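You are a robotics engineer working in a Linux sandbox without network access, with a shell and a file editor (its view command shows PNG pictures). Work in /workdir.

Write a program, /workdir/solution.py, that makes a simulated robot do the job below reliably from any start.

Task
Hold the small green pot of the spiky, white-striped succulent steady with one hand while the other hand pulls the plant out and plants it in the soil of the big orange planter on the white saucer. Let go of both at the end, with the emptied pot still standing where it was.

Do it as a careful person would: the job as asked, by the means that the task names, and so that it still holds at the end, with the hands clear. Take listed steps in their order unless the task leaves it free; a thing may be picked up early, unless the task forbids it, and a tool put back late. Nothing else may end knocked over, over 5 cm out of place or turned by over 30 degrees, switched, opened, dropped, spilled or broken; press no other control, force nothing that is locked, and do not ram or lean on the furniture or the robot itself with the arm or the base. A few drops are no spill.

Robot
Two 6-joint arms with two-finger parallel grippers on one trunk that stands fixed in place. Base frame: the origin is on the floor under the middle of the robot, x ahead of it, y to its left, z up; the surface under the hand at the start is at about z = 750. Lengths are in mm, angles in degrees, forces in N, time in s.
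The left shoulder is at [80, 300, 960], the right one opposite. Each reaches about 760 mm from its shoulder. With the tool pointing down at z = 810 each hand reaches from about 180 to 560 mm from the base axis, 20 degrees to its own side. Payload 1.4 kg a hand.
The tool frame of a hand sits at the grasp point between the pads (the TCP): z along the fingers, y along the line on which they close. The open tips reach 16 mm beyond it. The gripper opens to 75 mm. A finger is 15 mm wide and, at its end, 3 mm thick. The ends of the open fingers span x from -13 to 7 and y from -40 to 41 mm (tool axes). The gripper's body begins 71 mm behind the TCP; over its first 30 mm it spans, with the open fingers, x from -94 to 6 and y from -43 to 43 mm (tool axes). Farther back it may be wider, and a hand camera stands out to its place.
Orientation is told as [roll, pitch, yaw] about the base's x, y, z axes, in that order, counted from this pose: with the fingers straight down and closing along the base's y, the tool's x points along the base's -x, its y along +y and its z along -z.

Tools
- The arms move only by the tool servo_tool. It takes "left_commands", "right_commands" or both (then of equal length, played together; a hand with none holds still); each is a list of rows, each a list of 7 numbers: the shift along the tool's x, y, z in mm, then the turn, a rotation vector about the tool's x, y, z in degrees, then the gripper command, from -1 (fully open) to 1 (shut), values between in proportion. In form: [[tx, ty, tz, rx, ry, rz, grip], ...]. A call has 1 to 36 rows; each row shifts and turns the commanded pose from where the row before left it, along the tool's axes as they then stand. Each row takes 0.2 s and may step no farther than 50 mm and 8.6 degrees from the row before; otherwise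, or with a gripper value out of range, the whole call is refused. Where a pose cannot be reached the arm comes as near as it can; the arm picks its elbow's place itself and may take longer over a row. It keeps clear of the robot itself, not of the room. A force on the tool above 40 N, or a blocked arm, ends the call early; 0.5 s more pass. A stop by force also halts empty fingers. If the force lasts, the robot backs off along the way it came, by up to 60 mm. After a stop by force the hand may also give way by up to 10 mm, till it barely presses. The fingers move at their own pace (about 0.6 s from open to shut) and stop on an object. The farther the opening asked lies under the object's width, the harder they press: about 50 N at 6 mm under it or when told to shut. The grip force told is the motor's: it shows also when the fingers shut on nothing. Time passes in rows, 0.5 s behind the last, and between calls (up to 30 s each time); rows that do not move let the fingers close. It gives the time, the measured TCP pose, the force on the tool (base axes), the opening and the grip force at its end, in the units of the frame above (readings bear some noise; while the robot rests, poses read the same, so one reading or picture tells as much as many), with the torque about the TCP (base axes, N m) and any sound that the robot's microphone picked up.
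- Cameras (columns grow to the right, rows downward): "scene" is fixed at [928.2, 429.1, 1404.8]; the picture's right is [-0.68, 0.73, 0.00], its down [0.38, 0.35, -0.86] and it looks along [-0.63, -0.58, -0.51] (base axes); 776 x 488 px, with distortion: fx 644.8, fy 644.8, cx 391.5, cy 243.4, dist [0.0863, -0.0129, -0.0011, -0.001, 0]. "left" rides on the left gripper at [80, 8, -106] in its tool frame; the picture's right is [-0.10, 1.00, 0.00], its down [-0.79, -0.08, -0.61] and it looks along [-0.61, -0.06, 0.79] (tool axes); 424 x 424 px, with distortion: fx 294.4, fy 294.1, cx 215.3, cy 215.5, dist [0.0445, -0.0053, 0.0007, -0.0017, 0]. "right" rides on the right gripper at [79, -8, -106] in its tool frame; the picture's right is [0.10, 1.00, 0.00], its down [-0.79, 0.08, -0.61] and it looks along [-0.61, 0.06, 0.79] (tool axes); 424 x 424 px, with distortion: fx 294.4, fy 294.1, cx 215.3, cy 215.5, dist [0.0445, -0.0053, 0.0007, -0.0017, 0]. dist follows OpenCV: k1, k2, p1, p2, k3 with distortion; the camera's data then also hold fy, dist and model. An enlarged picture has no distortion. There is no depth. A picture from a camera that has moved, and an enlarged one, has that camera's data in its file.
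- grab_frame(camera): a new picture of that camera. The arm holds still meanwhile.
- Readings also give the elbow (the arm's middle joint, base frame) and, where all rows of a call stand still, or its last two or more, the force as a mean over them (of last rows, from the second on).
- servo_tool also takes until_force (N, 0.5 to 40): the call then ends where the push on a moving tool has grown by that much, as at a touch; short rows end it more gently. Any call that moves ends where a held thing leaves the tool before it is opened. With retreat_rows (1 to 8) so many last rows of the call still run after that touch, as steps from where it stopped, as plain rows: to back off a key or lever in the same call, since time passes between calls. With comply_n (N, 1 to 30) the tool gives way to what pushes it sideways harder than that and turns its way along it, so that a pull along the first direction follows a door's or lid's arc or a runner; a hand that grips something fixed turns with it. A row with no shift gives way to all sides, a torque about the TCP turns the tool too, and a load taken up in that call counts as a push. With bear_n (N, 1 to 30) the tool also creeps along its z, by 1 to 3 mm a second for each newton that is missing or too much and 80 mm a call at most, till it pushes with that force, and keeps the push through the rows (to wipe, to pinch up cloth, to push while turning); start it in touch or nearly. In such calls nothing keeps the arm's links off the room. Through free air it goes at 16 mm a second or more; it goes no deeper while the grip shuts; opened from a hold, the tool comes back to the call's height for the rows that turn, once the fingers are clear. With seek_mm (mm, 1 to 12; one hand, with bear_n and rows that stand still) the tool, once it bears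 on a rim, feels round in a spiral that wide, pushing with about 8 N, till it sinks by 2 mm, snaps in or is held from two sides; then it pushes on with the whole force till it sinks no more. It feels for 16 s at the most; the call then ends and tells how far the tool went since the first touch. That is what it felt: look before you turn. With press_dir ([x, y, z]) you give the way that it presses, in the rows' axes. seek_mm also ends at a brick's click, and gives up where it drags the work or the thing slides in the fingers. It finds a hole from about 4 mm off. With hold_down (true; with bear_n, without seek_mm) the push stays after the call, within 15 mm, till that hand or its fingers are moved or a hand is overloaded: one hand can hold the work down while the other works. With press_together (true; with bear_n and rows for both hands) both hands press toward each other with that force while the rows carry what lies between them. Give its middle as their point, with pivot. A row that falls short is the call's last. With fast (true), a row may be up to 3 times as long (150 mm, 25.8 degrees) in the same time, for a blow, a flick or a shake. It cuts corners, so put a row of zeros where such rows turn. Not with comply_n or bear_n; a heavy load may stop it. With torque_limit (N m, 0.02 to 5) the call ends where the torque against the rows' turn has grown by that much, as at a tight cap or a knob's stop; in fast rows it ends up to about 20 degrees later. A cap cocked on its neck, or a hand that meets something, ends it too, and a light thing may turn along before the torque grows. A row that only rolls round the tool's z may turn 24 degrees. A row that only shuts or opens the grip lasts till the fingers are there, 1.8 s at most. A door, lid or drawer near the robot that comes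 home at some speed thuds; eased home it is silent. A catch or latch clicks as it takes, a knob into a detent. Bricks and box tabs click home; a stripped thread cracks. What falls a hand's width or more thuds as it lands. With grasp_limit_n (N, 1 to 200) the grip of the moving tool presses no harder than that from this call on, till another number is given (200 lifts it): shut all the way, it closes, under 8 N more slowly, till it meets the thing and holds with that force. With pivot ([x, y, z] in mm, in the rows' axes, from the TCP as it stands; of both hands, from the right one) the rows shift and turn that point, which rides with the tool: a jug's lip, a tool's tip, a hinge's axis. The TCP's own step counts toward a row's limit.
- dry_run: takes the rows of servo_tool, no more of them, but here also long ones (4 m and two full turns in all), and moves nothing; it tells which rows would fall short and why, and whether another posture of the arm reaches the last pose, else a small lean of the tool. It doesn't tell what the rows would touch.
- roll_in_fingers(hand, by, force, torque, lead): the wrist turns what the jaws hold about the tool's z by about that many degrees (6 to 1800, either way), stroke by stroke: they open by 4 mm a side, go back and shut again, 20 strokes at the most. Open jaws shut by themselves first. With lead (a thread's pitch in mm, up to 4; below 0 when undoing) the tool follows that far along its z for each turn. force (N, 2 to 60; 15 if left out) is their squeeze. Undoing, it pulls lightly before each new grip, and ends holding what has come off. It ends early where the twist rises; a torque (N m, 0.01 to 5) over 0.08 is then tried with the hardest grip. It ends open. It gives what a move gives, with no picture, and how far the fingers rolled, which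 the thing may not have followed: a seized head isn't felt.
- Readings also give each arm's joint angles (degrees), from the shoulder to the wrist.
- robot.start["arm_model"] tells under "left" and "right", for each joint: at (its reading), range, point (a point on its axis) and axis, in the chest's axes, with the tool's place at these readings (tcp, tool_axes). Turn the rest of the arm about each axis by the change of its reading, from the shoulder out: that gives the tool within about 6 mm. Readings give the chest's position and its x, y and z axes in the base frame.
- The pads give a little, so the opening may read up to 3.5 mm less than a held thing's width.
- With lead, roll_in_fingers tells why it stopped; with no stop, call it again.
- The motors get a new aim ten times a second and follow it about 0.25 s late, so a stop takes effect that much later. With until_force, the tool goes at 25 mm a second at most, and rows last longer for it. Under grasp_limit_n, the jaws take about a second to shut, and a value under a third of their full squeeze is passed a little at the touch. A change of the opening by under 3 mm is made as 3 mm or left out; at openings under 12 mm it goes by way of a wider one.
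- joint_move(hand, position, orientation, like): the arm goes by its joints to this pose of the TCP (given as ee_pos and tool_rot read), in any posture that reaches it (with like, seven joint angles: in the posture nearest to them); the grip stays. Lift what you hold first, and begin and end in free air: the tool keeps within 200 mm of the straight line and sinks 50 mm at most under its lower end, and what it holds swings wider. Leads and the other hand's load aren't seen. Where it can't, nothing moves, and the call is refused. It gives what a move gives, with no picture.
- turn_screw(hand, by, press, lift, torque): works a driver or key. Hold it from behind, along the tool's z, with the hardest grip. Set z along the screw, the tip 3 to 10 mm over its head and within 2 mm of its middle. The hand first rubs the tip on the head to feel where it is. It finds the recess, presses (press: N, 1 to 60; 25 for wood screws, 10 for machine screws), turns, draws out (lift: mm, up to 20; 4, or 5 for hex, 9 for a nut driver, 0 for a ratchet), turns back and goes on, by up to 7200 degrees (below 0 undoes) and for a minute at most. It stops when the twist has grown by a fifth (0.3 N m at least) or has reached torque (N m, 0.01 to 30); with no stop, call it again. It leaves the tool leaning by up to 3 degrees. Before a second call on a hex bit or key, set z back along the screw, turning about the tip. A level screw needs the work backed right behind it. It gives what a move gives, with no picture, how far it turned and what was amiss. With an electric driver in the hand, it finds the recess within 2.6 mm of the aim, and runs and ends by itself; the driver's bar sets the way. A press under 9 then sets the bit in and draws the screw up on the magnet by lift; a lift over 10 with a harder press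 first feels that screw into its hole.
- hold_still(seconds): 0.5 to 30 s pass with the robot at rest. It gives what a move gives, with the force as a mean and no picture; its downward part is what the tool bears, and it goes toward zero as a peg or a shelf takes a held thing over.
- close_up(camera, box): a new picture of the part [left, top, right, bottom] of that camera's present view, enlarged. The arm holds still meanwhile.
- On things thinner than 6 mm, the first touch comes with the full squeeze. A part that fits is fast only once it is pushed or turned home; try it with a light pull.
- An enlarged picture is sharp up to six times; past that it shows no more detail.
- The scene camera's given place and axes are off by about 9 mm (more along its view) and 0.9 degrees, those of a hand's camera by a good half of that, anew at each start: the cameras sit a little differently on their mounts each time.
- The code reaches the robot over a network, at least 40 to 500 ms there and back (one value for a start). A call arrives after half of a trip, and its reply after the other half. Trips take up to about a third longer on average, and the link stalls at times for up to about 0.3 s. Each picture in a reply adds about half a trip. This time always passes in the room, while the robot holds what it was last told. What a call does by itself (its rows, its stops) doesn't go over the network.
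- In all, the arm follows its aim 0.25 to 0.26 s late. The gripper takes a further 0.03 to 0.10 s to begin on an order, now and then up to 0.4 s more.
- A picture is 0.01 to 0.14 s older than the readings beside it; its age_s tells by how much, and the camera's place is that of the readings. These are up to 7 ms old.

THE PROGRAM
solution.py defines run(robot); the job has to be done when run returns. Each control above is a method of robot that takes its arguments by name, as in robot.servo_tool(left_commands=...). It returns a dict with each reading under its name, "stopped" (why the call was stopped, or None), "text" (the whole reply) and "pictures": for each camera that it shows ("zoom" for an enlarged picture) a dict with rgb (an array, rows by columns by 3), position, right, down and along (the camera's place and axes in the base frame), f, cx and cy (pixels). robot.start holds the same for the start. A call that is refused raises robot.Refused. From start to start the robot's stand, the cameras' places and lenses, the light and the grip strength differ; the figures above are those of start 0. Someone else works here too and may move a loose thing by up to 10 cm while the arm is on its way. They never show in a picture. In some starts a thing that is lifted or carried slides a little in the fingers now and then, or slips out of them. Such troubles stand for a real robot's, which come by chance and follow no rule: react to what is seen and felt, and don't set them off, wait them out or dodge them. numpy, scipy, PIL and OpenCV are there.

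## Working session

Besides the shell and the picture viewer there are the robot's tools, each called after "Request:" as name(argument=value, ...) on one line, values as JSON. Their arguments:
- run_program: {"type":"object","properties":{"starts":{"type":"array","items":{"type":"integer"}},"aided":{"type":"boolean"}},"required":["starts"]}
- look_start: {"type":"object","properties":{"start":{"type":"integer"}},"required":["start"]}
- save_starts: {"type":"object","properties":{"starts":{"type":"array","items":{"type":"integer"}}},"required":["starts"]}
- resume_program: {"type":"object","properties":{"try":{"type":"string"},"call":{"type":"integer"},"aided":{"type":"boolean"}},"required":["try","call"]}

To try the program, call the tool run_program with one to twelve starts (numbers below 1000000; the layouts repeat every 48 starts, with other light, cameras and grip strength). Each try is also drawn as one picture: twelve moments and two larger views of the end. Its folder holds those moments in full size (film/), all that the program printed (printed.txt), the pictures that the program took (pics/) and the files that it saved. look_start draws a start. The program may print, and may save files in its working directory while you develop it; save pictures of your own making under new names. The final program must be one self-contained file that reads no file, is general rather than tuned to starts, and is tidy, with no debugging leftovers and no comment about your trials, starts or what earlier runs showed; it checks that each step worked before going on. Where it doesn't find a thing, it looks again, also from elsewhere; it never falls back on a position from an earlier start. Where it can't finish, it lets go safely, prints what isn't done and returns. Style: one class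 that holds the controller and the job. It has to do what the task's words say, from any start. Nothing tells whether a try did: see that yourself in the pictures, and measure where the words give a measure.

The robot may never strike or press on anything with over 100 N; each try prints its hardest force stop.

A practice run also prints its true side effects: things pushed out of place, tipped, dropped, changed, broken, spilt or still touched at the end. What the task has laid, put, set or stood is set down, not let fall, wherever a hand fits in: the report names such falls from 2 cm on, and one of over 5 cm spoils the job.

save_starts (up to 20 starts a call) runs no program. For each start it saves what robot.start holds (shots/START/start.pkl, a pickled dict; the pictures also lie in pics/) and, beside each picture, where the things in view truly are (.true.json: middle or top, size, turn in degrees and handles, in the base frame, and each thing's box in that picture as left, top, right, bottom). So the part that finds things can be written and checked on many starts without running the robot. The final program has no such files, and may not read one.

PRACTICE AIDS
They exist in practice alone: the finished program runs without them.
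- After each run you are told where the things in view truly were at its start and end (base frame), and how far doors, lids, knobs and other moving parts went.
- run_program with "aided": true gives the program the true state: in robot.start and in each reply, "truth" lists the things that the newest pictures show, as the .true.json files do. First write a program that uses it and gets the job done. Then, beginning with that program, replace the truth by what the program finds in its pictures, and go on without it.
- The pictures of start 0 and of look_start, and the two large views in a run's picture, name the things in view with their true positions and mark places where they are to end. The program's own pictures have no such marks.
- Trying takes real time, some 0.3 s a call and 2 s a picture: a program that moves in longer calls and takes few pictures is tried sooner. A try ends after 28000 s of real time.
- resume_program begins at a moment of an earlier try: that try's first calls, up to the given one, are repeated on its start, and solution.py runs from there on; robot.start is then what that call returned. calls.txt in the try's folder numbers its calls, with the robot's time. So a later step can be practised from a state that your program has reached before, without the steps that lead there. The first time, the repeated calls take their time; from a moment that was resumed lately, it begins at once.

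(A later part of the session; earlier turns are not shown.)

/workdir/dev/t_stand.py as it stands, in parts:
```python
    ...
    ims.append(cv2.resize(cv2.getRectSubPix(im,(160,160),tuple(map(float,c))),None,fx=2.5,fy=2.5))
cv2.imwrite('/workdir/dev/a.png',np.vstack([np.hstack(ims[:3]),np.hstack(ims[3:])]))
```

```bash
cd /workdir && sed -n 1,360p solution.py
```

```text
"""Repots the striped succulent: the left hand steadies its pot, the right one plants it in the orange planter.

Lengths are in mm and angles in degrees. The arms' readings are off by more than the job allows, so each hand
measures what it is about to touch with its own camera, in the posture in which it will touch it.
"""
from contextlib import suppress
from itertools import product
from types import SimpleNamespace

import cv2
import numpy as np
from scipy.ndimage import map_coordinates
from scipy.optimize import least_squares
from scipy.signal import find_peaks
from scipy.spatial import ConvexHull
from scipy.spatial.transform import Rotation

UP = np.array([0.0, 0.0, 1.0])
FLAT = np.array([1.0, 1.0, 0.0])
FINGERS_DOWN = np.diag([-1.0, 1.0, -1.0])
HANDS = ("left", "right")
OPEN = 75.0
TABLE_Z = 750.0
TRAVEL_Z = 1055.0
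JOINT_PACE = 3.0

# The hand on the pot lies camera-up, which keeps its fingers and body under the other hand.
HOLD_PITCH, HOLD_HEIGHT, HOLD_BACK, HOLD_FORCE = 44.0, 39.0, 20.0, 15.0
PRESS = 12.0
# The other hand reaches a little past and under the rosette's middle, which puts that amid the fingers' faces.
GRIP_HEADING, GRIP_PAST, GRIP_UNDER, GRIP_FORCE = 40.0, 5.0, 5.0, 35.0
GRIP_PITCHES = (25, 22, 19, 16)
MIDDLE_OVER_POT, MIDDLE_OVER_ROOT, MIDDLE_OVER_NECK = 88.0, 85.0, 33.0
ROSETTE_RADIUS, LYING_TILT = 29.0, 84.0
SOIL_UNDER_RIM, PLANT_DEPTH, TWIST = 35.0, 52.0, 15.0

CAMERA = np.array([80.0, 0.0, -106.0])
# Points on the fingers, body, wrist and camera of the open hand, in tool axes.
HAND = np.array([(x, side * y, z) for xs, y, z in (
    ((-5, 7), 41, 16), ((-30, 7), 45, -12), ((-94, -45, 7), 62, -60), ((-94, 7), 44, -92),
    ((-75, -15), 30, -150), ((-75, -15), 30, -200), ((45, 100), 18, -115)) for x in xs for side in (-1, 0, 1)])


class Trouble(Exception):
    pass


def turn(degrees):
    return Rotation.from_rotvec(degrees, degrees=True).as_matrix()


def turn_of(matrix):
    return Rotation.from_matrix(matrix).as_rotvec(degrees=True)


def norm(v):
    return np.linalg.norm(v)


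def unit(v):
    return v / norm(v)


def wrap(angle, period=360):
    return (angle + period / 2) % period - period / 2


def ahead(heading):
    return turn(heading * UP)[:, 0]


def heading_of(v):
    return np.degrees(np.arctan2(v[1], v[0]))


def at_height(point, z):
    return np.array([point[0], point[1], z])


def aim(heading, pitch):
    """Tool axes that point along a heading, pitched below the horizontal, with the camera underneath."""
    return turn(heading * UP) @ turn([0, pitch - 90, 0]) @ FINGERS_DOWN


LEFT_READY = np.array([430.0, 300.0, 930.0]), aim(80, 100)
RIGHT_ASIDE = np.array([380.0, -320.0, 1030.0]), aim(0, 65)


def lean_of(axes):
    """The shortest turn from the vertical to the z of these axes."""
    pivot = np.cross(UP, axes[:, 2])
    return turn(pivot / max(norm(pivot), 1e-9) * np.degrees(np.arctan2(norm(pivot), axes[2, 2])))


def arm_of(start, hand):
    model, chest = start["arm_model"][hand], np.array(start["chest position"])
    used = [i for i, axis in enumerate(model["axis"]) if np.any(axis)]
    rest, limits, points, pivots = (np.array(model[key])[used] for key in ("at", "range", "point", "axis"))
    return SimpleNamespace(rest=rest, limits=limits, points=points + chest, pivots=pivots,
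                           tcp=np.array(model["tcp"]) + chest, tool=np.array(model["tool_axes"]).T)


def nearest(arm, at, axes, spare):
    """The nearest pose that leaves every joint some angle to spare and the elbow bent.

    Gives that pose, how far off it is, and the joints' angles there.
    """
    def reached(angles):
        p, r = arm.tcp, arm.tool
        for point, matrix in zip(arm.points[::-1], turn(arm.pivots * (angles - arm.rest)[:, None])[::-1]):
            p, r = point + matrix @ (p - point), matrix @ r
        return p, r

    def miss(angles):
        p, r = reached(angles)
        return np.r_[p - at, turn_of(r @ axes.T)]

    low, high = arm.limits[:, 0] + spare, arm.limits[:, 1] - spare
    low[2] = 15 + 4 * spare
    best = least_squares(miss, arm.rest, bounds=(low, high), max_nfev=40)
    return reached(best.x), norm(best.fun), best.x


def pacing(arm, at, axes, shift, swing, pace):
    """The share of a straight move for each row. The soft arm swings unless its big joints turn slowly."""
    pieces = int(max(norm(shift) / 15, norm(swing) / 15)) + 1
    shares = np.linspace(0, 1, pieces + 1)
    angles = np.array([nearest(arm, at + s * shift, axes @ turn(s * swing), 1.0)[2][:3] for s in shares])
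    rows = np.maximum(np.abs(np.diff(angles, axis=0)).max(1) / JOINT_PACE,
                      max(norm(shift) / pace, norm(swing) / 6, 0.1) / pieces)
    rows = np.r_[0, np.cumsum(rows)]
    speeds = np.r_[0, 0.5, np.ones(int(rows[-1])), 0.5]
    return np.diff(np.interp(np.cumsum(speeds) / speeds.sum() * rows[-1], rows, shares))


def view_of(picture, shift=0.0):
    f = picture["f"]
    axes = np.array([picture[key] for key in ("right", "down", "along")]).T
    return SimpleNamespace(
        rgb=cv2.GaussianBlur(picture["rgb"].astype(np.float32), (0, 0), 0.8),
        size=np.array(picture["rgb"].shape[1::-1]),
        eye=np.array(picture["position"], float) + shift,
        axes=Rotation.from_matrix(axes).as_matrix(),
        lens=np.array([[f, 0, picture["cx"]], [0, picture.get("fy", f), picture["cy"]], [0, 0, 1]]),
        dist=np.array(picture.get("dist", np.zeros(5)), float))


def project(view, points):
    q = (points - view.eye) @ view.axes
    depth = np.maximum(q[..., 2], 1.0)
    x, y = q[..., 0] / depth, q[..., 1] / depth
    k1, k2, p1, p2, k3 = view.dist
    r2 = np.minimum(x * x + y * y, 4.0)
    gain = 1 + r2 * (k1 + r2 * (k2 + r2 * k3))
    bent = np.stack([x * gain + 2 * p1 * x * y + p2 * (r2 + 2 * x * x),
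                     y * gain + 2 * p2 * x * y + p1 * (r2 + 2 * y * y)], -1)
    return bent * view.lens.diagonal()[:2] + view.lens[:2, 2]


def ray(view, uv):
    x, y = cv2.undistortPoints(np.array(uv, float).reshape(1, 1, 2), view.lens, view.dist).ravel()
    return unit(view.axes @ [x, y, 1])


def pixels_per_mm(view, point):
    return view.lens[0, 0] / max((point - view.eye) @ view.axes[:, 2], 30.0)


def shows(view, point):
    uv = project(view, point)
    return np.all((uv > 0) & (uv < view.size))


def box_round(view, point, half):
    k = min(half * pixels_per_mm(view, point), view.size.min() / 2)
    middle = np.clip(project(view, point), k, view.size - k)
    return [int(v) for v in (*(middle - k), *(middle + k))]


def sample(image, uv):
    if image.ndim == 3:
        return np.stack([sample(image[..., c], uv) for c in range(image.shape[2])], -1)
    return map_coordinates(image, [uv[..., 1], uv[..., 0]], order=1, cval=np.nan)


def green(view):
    r, g, b = np.log(np.moveaxis(view.rgb, 2, 0) + 6)
    return np.clip((g - 0.58 * r - 0.42 * b - 0.03) / 0.17, 0, 1)


def leafy(view):
    """Green that is rich in detail, unlike the wall of a tub."""
    light = np.log(view.rgb[..., 1] + 10)
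    detail = cv2.medianBlur(np.abs(light - cv2.GaussianBlur(light, (0, 0), 2.5)), 5)
    return green(view) * np.clip(cv2.GaussianBlur(detail, (0, 0), 2.5) / 0.05 - 0.35, 0, 1)


def orange(view):
    r, g, _ = np.moveaxis(view.rgb, 2, 0)
    return np.clip(((r - g) / (r + g + 12) - 0.2) / 0.15, 0, 1)


def ring(half, radius, z, n):
    """A square with rounded corners, which is a circle where the radius is half its width."""
    angle = np.radians(90 * (np.arange(4)[:, None] + (np.arange(n) + 0.5) / n)).ravel()
    corner = np.repeat([[1, 1], [-1, 1], [-1, -1], [1, -1]], n, axis=0) * (half - radius)
    return np.c_[corner + radius * np.c_[np.cos(angle), np.sin(angle)], np.full(4 * n, z)]


def patch(radius, step, heights):
    """Points that fill a level disc at each of these heights."""
    across = range(-radius, radius + 1, step)
    return np.array([(x, y, z) for x in across for y in across for z in heights if np.hypot(x, y) <= radius])


def vessel(top, foot, height, rounding, **traits):
    """The traits: a name, a colour, the z of the foot, the width of the lip, the share of the outline that must
    match, and the sine of the lowest angle from which the far rim shows behind what grows inside."""
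    n = 4 if rounding < 1 else 9
    corners = np.vstack([ring(top, rounding * top, height, n), ring(foot, rounding * foot, 0, n)])
    return SimpleNamespace(corners=corners, top=top, height=height, grain=height / 40,
                           yaws=(0, 30, -30) if rounding < 1 else (0,), **traits)


POT = vessel(25.3, 20.5, 58.0, 0.26, name="the small green pot", colour=green, z=TABLE_Z, lip=0.0, share=0.5,
             far_rim=0.3)
PLANTER = vessel(77.5, 48.0, 121.0, 1.0, name="the orange planter", colour=orange, z=TABLE_Z + 4, lip=3.0,
                 share=0.3, far_rim=0.0)


def outline(view, shape, foot, axes):
    """Points of the vessel where its colour ends in the picture, and the picture's outward directions there."""
    corners, n = shape.corners, len(shape.corners) // 2
    uv = project(view, foot + corners @ axes.T)
    eye = axes.T @ (view.eye - foot)
    hull = ConvexHull(uv, qhull_options="QJ").vertices
    edges = {frozenset(edge): (*edge, uv.mean(0), 0.0) for edge in zip(hull, np.roll(hull, -1))}
    for i in range(n):
        j, sight = (i + 1) % n, unit(eye - corners[i])
        facing = unit(np.cross(corners[j] - corners[i], corners[i] - corners[i + n])) @ sight
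        if facing > 0.2:
            edges.setdefault(frozenset((i, j)), (i, j, uv[i + n], shape.lip))
        elif sight[2] < shape.far_rim:
            edges.pop(frozenset((i, j)), None)
    points, normals = [], []
    for a, b, inside, inset in edges.values():
        normal = unit((uv[b] - uv[a])[::-1] * [1, -1])
        count = max(1, round(norm(corners[b] - corners[a]) / shape.grain))
        along = corners[a] + np.outer((np.arange(count) + 0.5) / count, corners[b] - corners[a])
        points.append(along * (1 - FLAT * inset / shape.top))
        normals.append(np.tile(normal * np.sign(normal @ (uv[a] - inside)), (count, 1)))
    return np.vstack(points), np.vstack(normals)


def search(view, colour, shape, foot, axes, reach, depth=0.0):
    """Slides the outline over the picture round a guess, set back by depth. Gives the best contrast and its foot."""
    half = axes[:, 2] * shape.height / 2
    sight = foot + half - view.eye
    middle = view.eye + sight + unit(sight) * depth
    k, centre = pixels_per_mm(view, middle), project(view, middle)
    points, normals = outline(view, shape, middle - half, axes)
    uv = project(view, middle - half + points @ axes.T) - centre
    r, slide = int(np.abs(uv).max() + 3 * shape.grain * k) + 2, int(reach * k)
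    if r > 2 * view.size.max():
        return 0.0, foot
    stencil = np.zeros((2 * r + 1, 2 * r + 1), np.float32)
    for out in (-2.1, -1.4, -0.7, 0.7, 1.4, 2.1):
        at = np.round(uv + out * shape.grain * k * normals + r).astype(int)
        np.add.at(stencil, (at[:, 1], at[:, 0]), -np.sign(out) / (3 * len(uv)))
    part = cv2.getRectSubPix(colour, (2 * (r + slide) + 1,) * 2, tuple(map(float, centre)))
    _, score, _, corner = cv2.minMaxLoc(cv2.matchTemplate(part, stencil, cv2.TM_CCORR))
    return score, view.eye + ray(view, centre + corner - slide) * (norm(sight) + depth) - half


def guesses(view, shape, foot, axes, reach):
    """Where the outline sits best in the picture at each of five distances, best first."""
    colour = shape.colour(view)
    found = [search(view, colour, shape, foot, axes, reach, depth) for depth in np.linspace(-0.7, 0.7, 5) * reach]
    return [foot for _, foot in sorted(found, key=lambda f: -f[0])]


def fit(view, shape, foot, axes, give, slack=100.0):
    """Draws the outline onto the picture's edges. Gives the share of it that matches, and the pose.

    give tells by how many degrees the vessel may be expected to turn about x, y and z, slack how far to shift.
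    """
    colour, first_foot, first_axes = shape.colour(view), foot, axes
    for span in (3.5, 3, 2, 1.5, 1, 1):
        points, normals = outline(view, shape, foot, axes)
        uv = project(view, foot + points @ axes.T)
        k = pixels_per_mm(view, foot + UP * shape.height / 2) * shape.grain
        wide = max(3, round(1.5 * k))
        steps = np.arange(-int(2 * span * k) - wide - 1, int(2 * span * k) + wide + 2) / 2
        track = uv[:, None] + steps[:, None] * normals[:, None]
        tint, rgb = sample(colour, track), np.nan_to_num(sample(view.rgb, track))
        total = np.cumsum(np.pad(np.nan_to_num(tint), ((0, 0), (1, 0))), 1)
        i = np.arange(wide, len(steps) - wide)
        drop = (total[:, i] - total[:, i - wide] - total[:, i + wide + 1] + total[:, i + 1]) / wide
        sharp = np.linalg.norm(rgb[:, i + 2] - rgb[:, i - 2], axis=2)
        j = (drop * np.sqrt(sharp) * (1 - 0.3 * (steps[i] / (span * k)) ** 2)).argmax(1)
        strength = drop[np.arange(len(j)), j]
        visible = np.isfinite(tint).all(1)
        good = visible & (strength > 0.15) & (j > 0) & (j < len(i) - 1)
        if good.sum() < 20:
            return 0.0, foot, axes
        edge = uv + steps[i][j][:, None] * normals

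        def moved(x):
            turned = turn(x[3:]) @ axes
            return foot + x[:3] + (axes - turned)[:, 2] * shape.height / 2, turned

        def misses(at, turned):
            return ((project(view, at + points @ turned.T) - edge) * normals).sum(1) / k

        def cost(x):
            at, turned = moved(x)
            e = misses(at, turned)[good] / (0.25 * span)
            return np.r_[np.sign(e) * np.sqrt(np.log1p(e * e) * strength[good]),
                         turn_of(turned @ first_axes.T) / give, (at - first_foot) / slack]

        foot, axes = moved(least_squares(cost, np.zeros(6), method="lm", max_nfev=100).x)
    matched = good & (np.abs(misses(foot, axes)) < max(0.45, 0.8 / k))
    return matched.sum() / max(visible.sum(), 0.6 * len(visible)), foot, axes


def on_table(view, shape, foot):
    """The place on the table where the vessel is seen in the same direction."""
    sight = foot + UP * shape.height / 2 - view.eye
    return foot + sight * (shape.z - foot[2]) / sight[2]


def scan(view, shape):
    """The likeliest places of the vessel on the table, best first."""
    colour, found = shape.colour(view), []
    for x in range(350, 751, 100):
        for y in range(-400, 401, 100):
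            tile = np.array([x, y, shape.z])
            if shows(view, tile + UP * shape.height / 2):
                for yaw in shape.yaws:
                    score, foot = search(view, colour, shape, tile, turn(yaw * UP), 60)
                    found.append((score, on_table(view, shape, foot), yaw))
    places = []
    for score, foot, yaw in sorted(found, key=lambda f: -f[0]):
        if all(norm(np.cross(unit(foot - view.eye), other - foot)) > shape.top for other, _ in places):
            places.append((foot, yaw))
    return places[:4]


def rosette(angle):
    """The fan of leaves as seen from the side, one mm to a pixel, round its middle."""
    u, v = np.mgrid[-45:46, -45:46]
    cos, sin, _ = ahead(angle)
    up, side = cos * u + sin * v + MIDDLE_OVER_NECK, np.abs(cos * v - sin * u)
    inside = (up > 0) & (side < np.where(up > 7, 2.5 + 0.8 * up, 3.3))
    return np.float32(inside * np.clip((54 - np.hypot(up, side)) / 22, 0, 0.9))


def tipped(heading, tilt):
    """The axes of the plant when its leaves are tipped toward a heading."""
    return turn(heading * UP) @ turn([0, tilt, 0])
```

```bash
cd /workdir && python3 - <<'E'
import glob,cv2,numpy as np
out=[]
for d in sorted(glob.glob('runs/094_start40*')):
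    f=sorted(glob.glob(d+'/film/*.png'))[-1]
    im=cv2.imread(f); print(d,im.shape,open(d+'/printed.txt').read()[:300].replace('\n',' | '))
    k=530/im.shape[1]; im=cv2.resize(im,None,fx=k,fy=k,interpolation=cv2.INTER_AREA)
    cv2.putText(im,d[-4:],(4,16),0,.6,(0,255,255),2); out.append(im)
cv2.imwrite('dev/a.png',np.vstack([np.hstack(out[i:i+3]) for i in range(0,12,3)]))
E
```

```text
runs/094_start4001 (400, 640, 3) The succulent stands in the planter and its empty pot where it was. | 
runs/094_start4002 (400, 640, 3) The succulent stands in the planter and its empty pot where it was. | 
runs/094_start4003 (400, 640, 3) The succulent stands in the planter and its empty pot where it was. | 
runs/094_start4004 (400, 640, 3) The succulent stands in the planter and its empty pot where it was. | 
runs/094_start4005 (400, 640, 3) The succulent stands in the planter and its empty pot where it was. | 
runs/094_start4006 (400, 640, 3) The succulent stands in the planter and its empty pot where it was. | 
runs/094_start4007 (400, 640, 3) The succulent stands in the planter and its empty pot where it was. | 
runs/094_start4008 (400, 640, 3) The succulent stands in the planter and its empty pot where it was. | 
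runs/094_start4009 (400, 640, 3) The succulent stands in the planter and its empty pot where it was. | 
runs/094_start4010 (400, 640, 3) The succulent stands in the planter and its empty pot where it was. | 
runs/094_start4011 (400, 640, 3) The succulent stands in the planter and its empty pot where it was. | 
runs/094_start4012 (400, 640, 3) The succulent stands in the planter and its empty pot where it was. | 
```

View /workdir/dev/a.png

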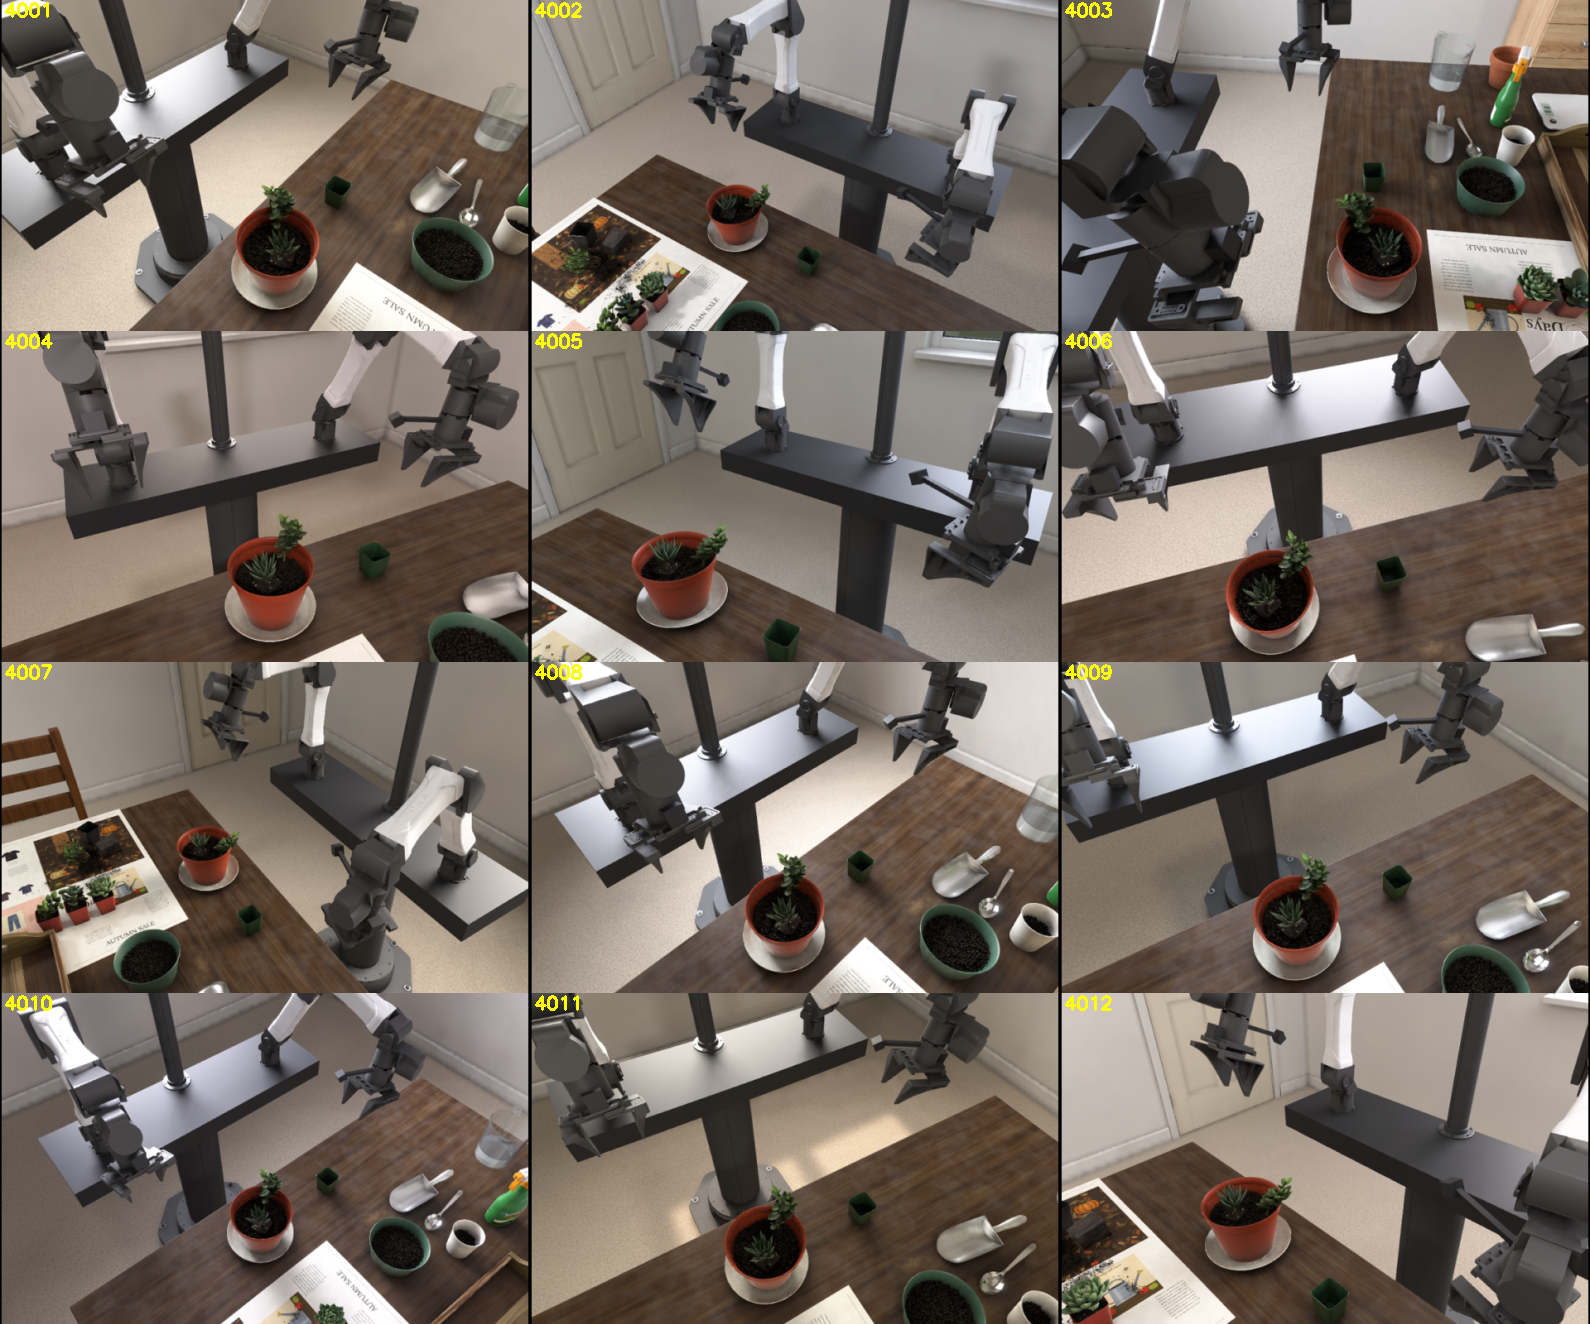

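View /workdir/runs/094_start4001/film.png

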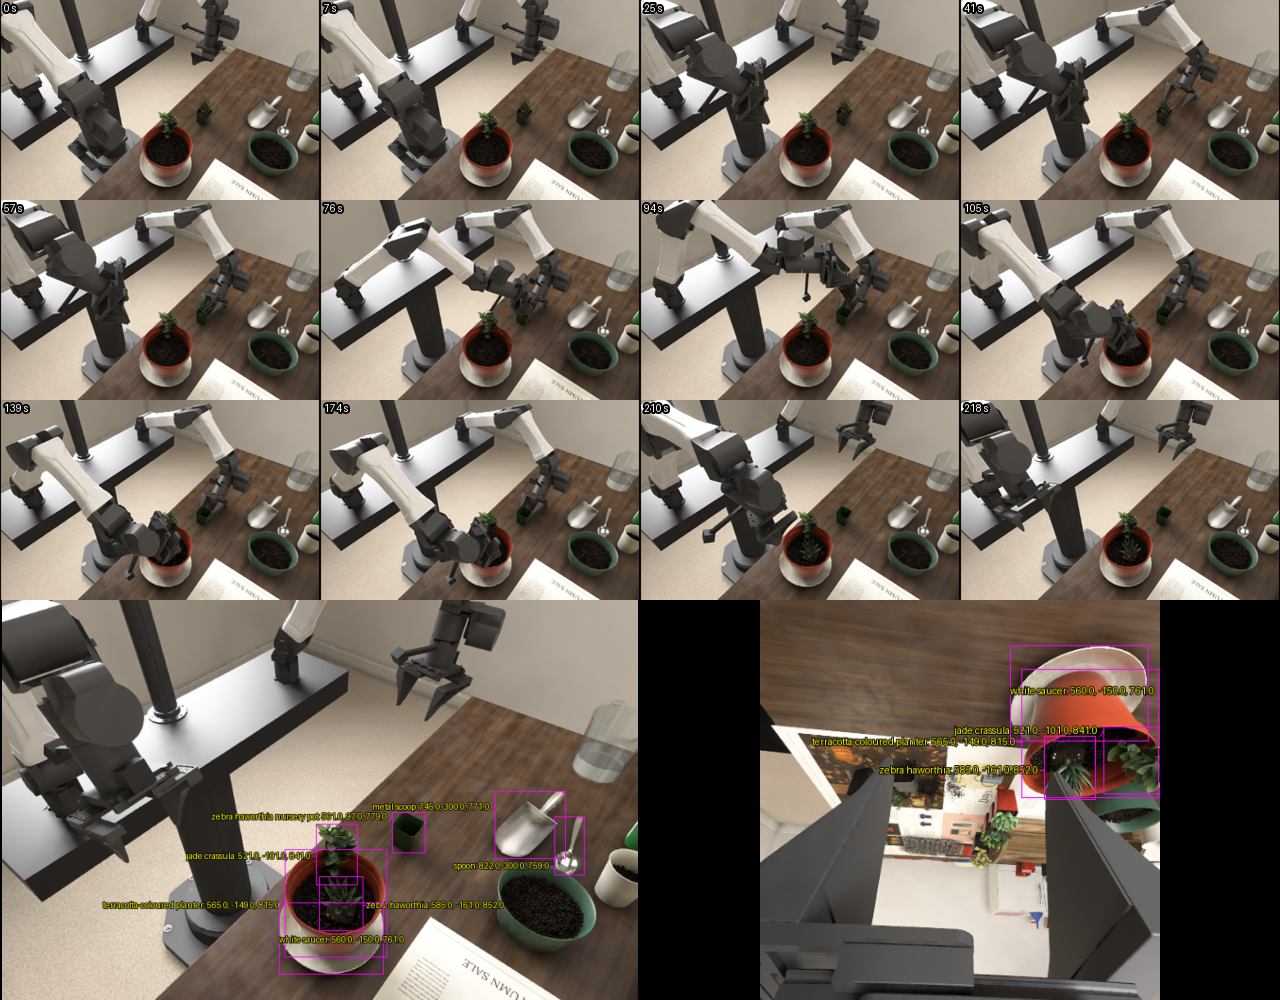

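```bash
cd /workdir && sed -n 360,720p solution.py
```

```text
    return turn(heading * UP) @ turn([0, tilt, 0])


class Repotter:
    def __init__(self, robot):
        self.robot = robot
        self.now = dict(robot.start)
        self.arm = {hand: arm_of(robot.start, hand) for hand in HANDS}
        self.command = {hand: self.pose(hand) for hand in HANDS}
        self.opening = {hand: OPEN for hand in HANDS}
        self.mount = {hand: np.zeros(3) for hand in HANDS}
        self.lean = {hand: np.eye(3) for hand in HANDS}
        self.pot = self.bed = self.held = None
        self.pulled = False

    # Moving

    def pose(self, hand):
        tilt = Rotation.from_euler("xyz", self.now[hand + "_tool_rot"], degrees=True).as_matrix()
        return np.array(self.now[hand + "_ee_pos"]), tilt @ FINGERS_DOWN

    def width(self, hand):
        return self.now[hand + "_gripper_width"]

    def bearing(self, hand, point):
        return heading_of(point - self.arm[hand].points[0])

    def play(self, hand, steps, **options):
        rows = [[*map(float, step), float(1 - 2 * self.opening[hand] / OPEN)] for step in steps]
        for i in range(0, len(rows), 36):
            self.now.update(self.robot.servo_tool(**{hand + "_commands": rows[i:i + 36]}, **options))
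            if self.now["stopped"]:
                self.command = {side: self.pose(side) for side in HANDS}
                raise Trouble(f"the move was {self.now['stopped'].split(';')[0]}")

    def follow(self, hand, poses, pace=25.0):
        """Leads the commanded pose through these poses on straight lines."""
        at, axes = self.command[hand]
        steps = []
        for goal, goal_axes in poses:
            (goal, goal_axes), lack, _ = nearest(self.arm[hand], goal, goal_axes, 1.0)
            if lack > 15:
                raise Trouble(f"the {hand} hand can't reach far enough")
            swing = turn_of(axes.T @ goal_axes)
            for share in pacing(self.arm[hand], at, axes, goal - at, swing, pace):
                steps.append(np.r_[axes.T @ (goal - at), swing] * share)
                axes = axes @ turn(swing * share)
            at = goal
        self.command[hand] = (at, axes)
        self.play(hand, steps)

    def settle(self, hand):
        """Waits till the arm has stopped swinging."""
        for _ in range(6):
            before = self.pose(hand)[0]
            self.now.update(self.robot.hold_still(seconds=0.5))
            if norm(self.pose(hand)[0] - before) < 1:
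                return

    def miss(self, hand, at):
        """What the hand lacks of a place. A little along the arm is let pass: it costs the elbow a wide swing."""
        miss, outward = at - self.pose(hand)[0], ahead(self.bearing(hand, at))
        return miss - outward * np.clip(miss @ outward, -2, 2)

    def corrected(self, hand, at, axes):
        """The command that makes up for most of what the soft arm still misses of a pose."""
        swing = turn(0.6 * turn_of(axes @ self.pose(hand)[1].T))
        return self.command[hand][0] + 0.75 * self.miss(hand, at), swing @ self.command[hand][1]

    def go(self, hand, at, upright_axes, within=3.0, pace=20.0):
        """Brings the hand to a pose in free air and corrects it till the readings agree."""
        axes = self.lean[hand] @ upright_axes
        self.follow(hand, [(at, axes)], pace)
        for _ in range(8):
            if norm(self.miss(hand, at)) < within and norm(turn_of(axes @ self.pose(hand)[1].T)) < 1 + within / 4:
                return
            better = self.corrected(hand, at, axes)
            if norm(better[0] - at) > 25:
                break
            self.follow(hand, [better], 10)
        if norm(self.miss(hand, at)) > within + 7:
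            raise Trouble(f"the {hand} hand is held back")

    def relax(self, hand):
        """Commands the pose that the hand has, so that the arm won't spring when the fingers move."""
        self.follow(hand, [self.pose(hand)], 5)

    def jaws(self, hand, opening, force=200):
        self.opening[hand] = opening
        self.play(hand, [np.zeros(6)], grasp_limit_n=force)
        return self.width(hand)

    def reaches(self, hand, poses):
        return all(nearest(self.arm[hand], at, self.lean[hand] @ axes, 4.0)[1] < 0.5 for at, axes in poses)

    def choose(self, hand, options, poses_of):
        """The first of the options whose poses are all within reach."""
        for option in options:
            if self.reaches(hand, poses_of(option)):
                return option
        raise Trouble(f"the {hand} hand has no posture for the work")

    def rise(self, hand):
        at, axes = self.command[hand]
        self.follow(hand, [(at_height(at, max(at[2], 1000)), axes)], 15)

    # Looking

    def look(self, camera, box=None):
        if box is None:
            picture = self.robot.grab_frame(camera=camera)["pictures"][camera]
        else:
            picture = self.robot.close_up(camera=camera, box=box)["pictures"]["zoom"]
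        return view_of(picture, self.pose(camera)[1] @ self.mount[camera] if camera in HANDS else 0.0)

    def find_fingers(self, hand):
        """Learns how the camera sits on the hand from where it sees the fingertips at two openings."""
        views, tips = [], []
        at, axes = self.pose(hand)
        for opening in (26, OPEN):
            half = self.jaws(hand, opening) / 2 + 1
            views.append(self.look(hand, [85, 70, 345, 330]))
            tips += [[6, -half, 16], [6, half, 16]]
        tips = at + np.array(sorted(tips, key=lambda tip: tip[1])) @ axes.T
        change = np.log(views[0].rgb + 10) - np.log(views[1].rgb + 10)
        change -= np.median(change, axis=(0, 1))
        change = np.linalg.norm(change, axis=2) + 2 * np.abs(change[..., 0] - change[..., 2])
        mask = cv2.morphologyEx(np.uint8(change > 0.2), cv2.MORPH_OPEN, np.ones((3, 3)))
        _, labels, stats, _ = cv2.connectedComponentsWithStats(mask)
        mask = (labels > 0) & (stats[labels, cv2.CC_STAT_AREA] > 1500)
        skyline = np.where(mask.any(0), mask.argmax(0), len(mask))
        seen = []
        for u in find_peaks(-skyline, prominence=25, distance=40)[0]:
            near = np.arange(max(u - 12, 0), min(u + 13, len(skyline)))
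            seen.append([np.average(near, weights=np.maximum(skyline[u] + 4 - skyline[near], 0)), skyline[u]])
        if len(seen) == 4:
            best = least_squares(lambda shift: (project(views[1], tips - axes @ shift) - seen).ravel(), np.zeros(3))
            if np.abs(best.fun).max() < 6 and norm(best.x) < 20:
                self.mount[hand] = best.x
                return
        raise Trouble(f"the {hand} camera doesn't see the fingertips")

    def spot(self, camera, shape):
        """Looks for a vessel anywhere on the table. Gives its foot and yaw, or None."""
        wide = self.look(camera)
        for foot, yaw in scan(wide, shape):
            if shows(wide, foot + UP * shape.height / 2):
                view = self.look(camera, box_round(wide, foot + UP * shape.height / 2, 1.6 * shape.top + 30))
                foot = guesses(view, shape, foot, turn(yaw * UP), 40)[0]
                share, foot, axes = fit(view, shape, foot, turn(yaw * UP), np.array([1, 1, 15]))
                if share > shape.share and abs(foot[2] - shape.z) < 60:
                    return on_table(view, shape, foot), wrap(heading_of(axes[:, 0]), 90)
        return None

    def locate(self, shape, hand):
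        """Finds a vessel with the scene camera, else from several places with this hand's camera too."""
        found, side = self.spot("scene", shape), 1 if hand == "left" else -1
        for y, heading in ((300, 0), (200, -20), (300, -35), (400, 20)):
            if found:
                return found
            self.rise(hand)
            self.follow(hand, [(np.array([420, side * y, TRAVEL_Z]), aim(side * heading, 65))])
            found = self.spot("scene", shape) or self.spot(hand, shape)
        if not found:
            raise Trouble(f"{shape.name} wasn't found")
        return found

    def measure(self, hand, shape, foot, yaw, reach, give, slack=100.0, share=None):
        """Measures a vessel near a guess, in the terms of this hand's readings. Gives its foot and yaw.

        The vessel stands upright, so its seeming lean is the hand's own, which is kept for later moves.
        """
        tcp, lean = self.pose(hand)[0], self.lean[hand]
        foot, axes = tcp + lean @ (foot - tcp), lean @ turn(yaw * UP)
        view = self.look(hand)
        feet = guesses(view, shape, foot, axes, reach)[:3] if reach else []
        if shape is POT:
            view = self.look(hand, box_round(view, feet[0] + UP * shape.height / 2, 2.4 * shape.top))
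        matched, foot, axes = max((fit(view, shape, f, axes, np.array([give, give, 10]), slack)
                                   for f in feet + [foot]), key=lambda result: result[0])
        lean = lean_of(axes)
        foot = tcp + lean.T @ (foot - tcp)
        if matched < (share or shape.share) or norm(turn_of(lean)) > 16 or abs(foot[2] - shape.z) > 50:
            raise Trouble(f"the {hand} hand doesn't see {shape.name}")
        self.lean[hand] = lean
        return foot, heading_of(lean.T @ axes[:, 0])

    def seen(self, view, points):
        """Where points, given in the terms of the right hand's readings, lie in its camera's view."""
        tcp = self.pose("right")[0]
        return project(view, tcp + (points - tcp) @ self.lean["right"].T)

    def greenness(self, points, fallen=False):
        """How much green the right camera sees at these points. For a fallen plant only stray leaves count."""
        view = self.look("right")
        image = leafy(view) if fallen else green(view)
        for foot, radius, top in self.posts()[:2] if fallen else ():
            rings = np.vstack([ring(radius + 8, radius + 8, z, 4) for z in (foot[2], top)]) + foot * FLAT
            cv2.fillConvexPoly(image, cv2.convexHull(np.int32(self.seen(view, rings).clip(-1e4, 1e4))), 0.0)
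        return np.nan_to_num(sample(image, self.seen(view, points)))

    def find_rosette(self, middle, axes, reach, most, fallen=False):
        """Looks for the rosette in the yz plane of these axes, shifted by up to reach and leaning by up to most.

        Gives the match, its middle and its lean about x.
        """
        u, v = np.mgrid[-reach - 45:reach + 46, -reach - 45:reach + 46]
        plane = middle + u[..., None] * axes[:, 2] - v[..., None] * axes[:, 1]
        image, found = self.greenness(plane, fallen), []
        for angle in range(-most, most + 1, 3):
            fan = rosette(angle)
            unlike, _, (j, i), _ = cv2.minMaxLoc(cv2.matchTemplate(image, fan, cv2.TM_SQDIFF))
            found.append((1 - unlike / np.sum(fan ** 2), plane[i + 45, j + 45], angle))
        return max(found, key=lambda f: f[0])

    def survey(self, point, back, heading, steepest):
        """Takes the right hand high up before a point and tips its camera down toward it."""
        over = at_height(point - back * ahead(heading), 1000)
        pitch = self.choose("right", range(steepest, 29, -5), lambda pitch: [(over, aim(heading, pitch))])
        self.rise("right")
        self.go("right", over, aim(heading, pitch), 8)

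    # The planter

    def survey_planter(self):
        """Measures the planter from above and from the side, and chooses a free place in its soil."""
        foot = sighted = self.locate(PLANTER, "right")[0]
        self.survey(foot, 90, self.bearing("right", foot) + 20, 70)
        foot, _ = self.measure("right", PLANTER, foot, 0, 50, 3)
        leaves = patch(84, 4, PLANTER.height + np.array([10, 20, 30, 40]))
        leaves = leaves[self.greenness(foot + leaves) > 0.6]
        self.plan_bed(foot, sighted, leaves)

        heading = self.bed.heading
        beside, axes = foot - 80 * ahead(heading) + UP * (PLANTER.height + 62), aim(heading, 35)
        self.follow("right", [(beside + 40 * UP, self.lean["right"] @ axes)])
        self.go("right", beside, axes, 5)
        foot, _ = self.measure("right", PLANTER, foot, 0, 25, 3)
        self.plan_bed(foot, sighted, leaves[self.greenness(foot + leaves) > 0.6])
        self.follow("right", [(at_height(beside - 40 * ahead(heading), TRAVEL_Z), aim(heading, 40))])
        if self.planter_shift().any() or norm((foot - sighted) * FLAT) > 65:
            raise Trouble("the cameras don't agree on the planter's place")

    def plan_bed(self, foot, sighted, leaves):
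        """Plans the planting away from the leaves of what grows there already."""
        bearing = self.bearing("right", foot)
        crowded = len(leaves) > 60
        taken = heading_of(leaves.mean(0)) if crowded else bearing
        self.bed = SimpleNamespace(foot=foot, sighted=sighted, leaves=leaves, lean=self.lean["right"],
                                   neighbour=64 * crowded * ahead(taken), offset=-14 * crowded * ahead(taken))
        headings = sorted(np.arange(-60, 61, 5) + bearing,
                          key=lambda h: abs(h - bearing) / 100 + max(abs(wrap(h - taken)) - 75, 0))
        pitch = self.held.pitch if self.held else GRIP_PITCHES[0]
        self.bed.heading = self.choose("right", headings, lambda heading: self.planting_poses(pitch, heading))

    def planting_poses(self, pitch, heading):
        return [(self.bed.foot + self.bed.offset + (PLANTER.height + up) * UP, aim(heading + twist, pitch))
                for up, twist in ((105, 0), (45, TWIST), (45, -TWIST), (-10, TWIST), (-10, -TWIST))]

    def planter_shift(self):
        """How far the scene camera shows the planter to have been moved since it was measured."""
        found = self.spot("scene", PLANTER)
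        if found and 12 < norm(found[0] - self.bed.sighted) < 130:
            return found[0] - self.bed.sighted
        return np.zeros(3)

    # The pot

    def find_pot(self):
        foot, yaw = self.locate(POT, "left")
        self.pot = SimpleNamespace(foot=foot, yaw=yaw, sighted=foot)

    def hold_pot(self):
        foot, yaw = self.pot.foot, self.pot.yaw

        def pose(heading, back, up):
            return (foot + (HOLD_HEIGHT + up) * UP - (HOLD_BACK + back) * ahead(heading),
                    aim(heading + 180, 180 - HOLD_PITCH))

        self.follow("left", [LEFT_READY])
        for back, up, reach, give, within in ((95, 95, 60, 3, 8), (70, 35, 20, 3, 5), (50, 10, 12, 2, 3),
                                              (0, 0, 0, 0, 1.5)):
            headings = sorted(np.arange(-120, -59, 2), key=lambda h: abs(wrap(h - yaw, 90)) + abs(h + 90) / 10)
            self.pot.heading = self.choose("left", headings, lambda h: [pose(h, back, up), pose(h, 0, 0)])
            self.go("left", *pose(self.pot.heading, back, up), within, 20 if reach else 10)
            if reach:
                foot, yaw = self.measure("left", POT, foot, yaw, reach, give)
        self.relax("left")
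        self.jaws("left", 0, HOLD_FORCE)
        self.check_pot_held()
        self.pot.foot, self.pot.yaw = at_height(foot, POT.z), self.pot.heading + 90

    def press_pot(self):
        at, axes = self.command["left"]
        self.follow("left", [(at_height(at, self.pose("left")[0][2] - PRESS), axes)], 4)

    def holds_pot(self):
        return 40 < self.width("left") < 56

    def check_pot_held(self):
        if not self.holds_pot():
            raise Trouble("the left hand has no hold of the pot")

    def release_pot(self):
        self.relax("left")
        self.jaws("left", OPEN)
        at, axes = self.command["left"]
        back = -unit(axes[:, 2] * FLAT)
        self.follow("left", [(at + 45 * back + 30 * UP, axes), LEFT_READY], 12)

    # The plant

    def shut_on(self, middle, axes, pitch, apt=True):
        """Grips the plant and keeps its pose in tool axes, and whether the grip is apt for planting."""
        if not 44 < self.jaws("right", 0, GRIP_FORCE) < 68:
            raise Trouble("the right hand didn't get hold of the plant")
        at, hand = self.pose("right")[0], self.lean["right"].T @ self.pose("right")[1]
        self.held = SimpleNamespace(middle=hand.T @ (middle - at) * [1, 0, 1], axes=hand.T @ axes, pitch=pitch, apt=apt)

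    def holding(self, middle, axes):
        """The pose of the hand that gives the plant this pose."""
        hand = axes @ self.held.axes.T
        return middle - hand @ self.held.middle, hand

    def levelled(self, axes):
        """These axes with the fingers raised toward the level, which is how the plant is carried."""
        return axes @ turn([0, -min(self.held.pitch, GRIP_PITCHES[0]), 0])

    def pot_is_empty(self, forward):
        """Whether the right camera sees the pot's green inside in its mouth, rather than soil."""
        pot = self.pot
        with suppress(Trouble):
            pot.foot_from_right, _ = self.measure("right", POT, pot.foot_from_right, pot.yaw, 20, 3)
        return self.greenness(pot.foot_from_right - 10 * forward + patch(12, 2, [POT.height])).mean() > 0.65

    def take_plant(self):
        """Takes the plant out of its pot, or from the table if it has slipped and didn't drop back in."""
        foot, yaw, facing = self.pot.foot, self.pot.yaw, turn(GRIP_HEADING * UP)

        def pose(back, up, pitch):
            at = foot + (MIDDLE_OVER_POT - GRIP_UNDER + up) * UP + (GRIP_PAST - back) * facing[:, 0]
            return at, aim(GRIP_HEADING, pitch)

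        self.check_pot_held()
        self.press_pot()
        self.follow("right", [(at_height(pose(150, 0, 0)[0], TRAVEL_Z), aim(GRIP_HEADING, 35))])
        self.go("right", *pose(100, 60, 40), 8)
        if self.pulled and self.pot_is_empty(facing[:, 0]):
            return self.pick_up(*self.find_fallen())
        foot, yaw = self.measure("right", POT, foot, yaw, 45, 3)
        self.pot.foot_from_right = foot
        pitch = self.choose("right", GRIP_PITCHES, lambda pitch: [pose(0, 0, pitch), pose(0, 70, pitch)])
        for back, reach, give in ((70, 20, 3), (35, 8, 1)):
            self.go("right", *pose(back, 0, pitch))
            foot, yaw = self.measure("right", POT, foot, yaw, reach, give)
        steady = self.pose("left")[0]
        # The last stretch slopes down, which takes the fingertips over those of the left hand.
        self.go("right", *pose(24, 11, pitch), within=6, pace=8)
        self.go("right", *pose(0, 0, pitch), within=2, pace=8)
        if norm((self.pose("left")[0] - steady) * FLAT) > 7:
            self.go("right", *pose(35, 10, pitch), within=6, pace=8)
```

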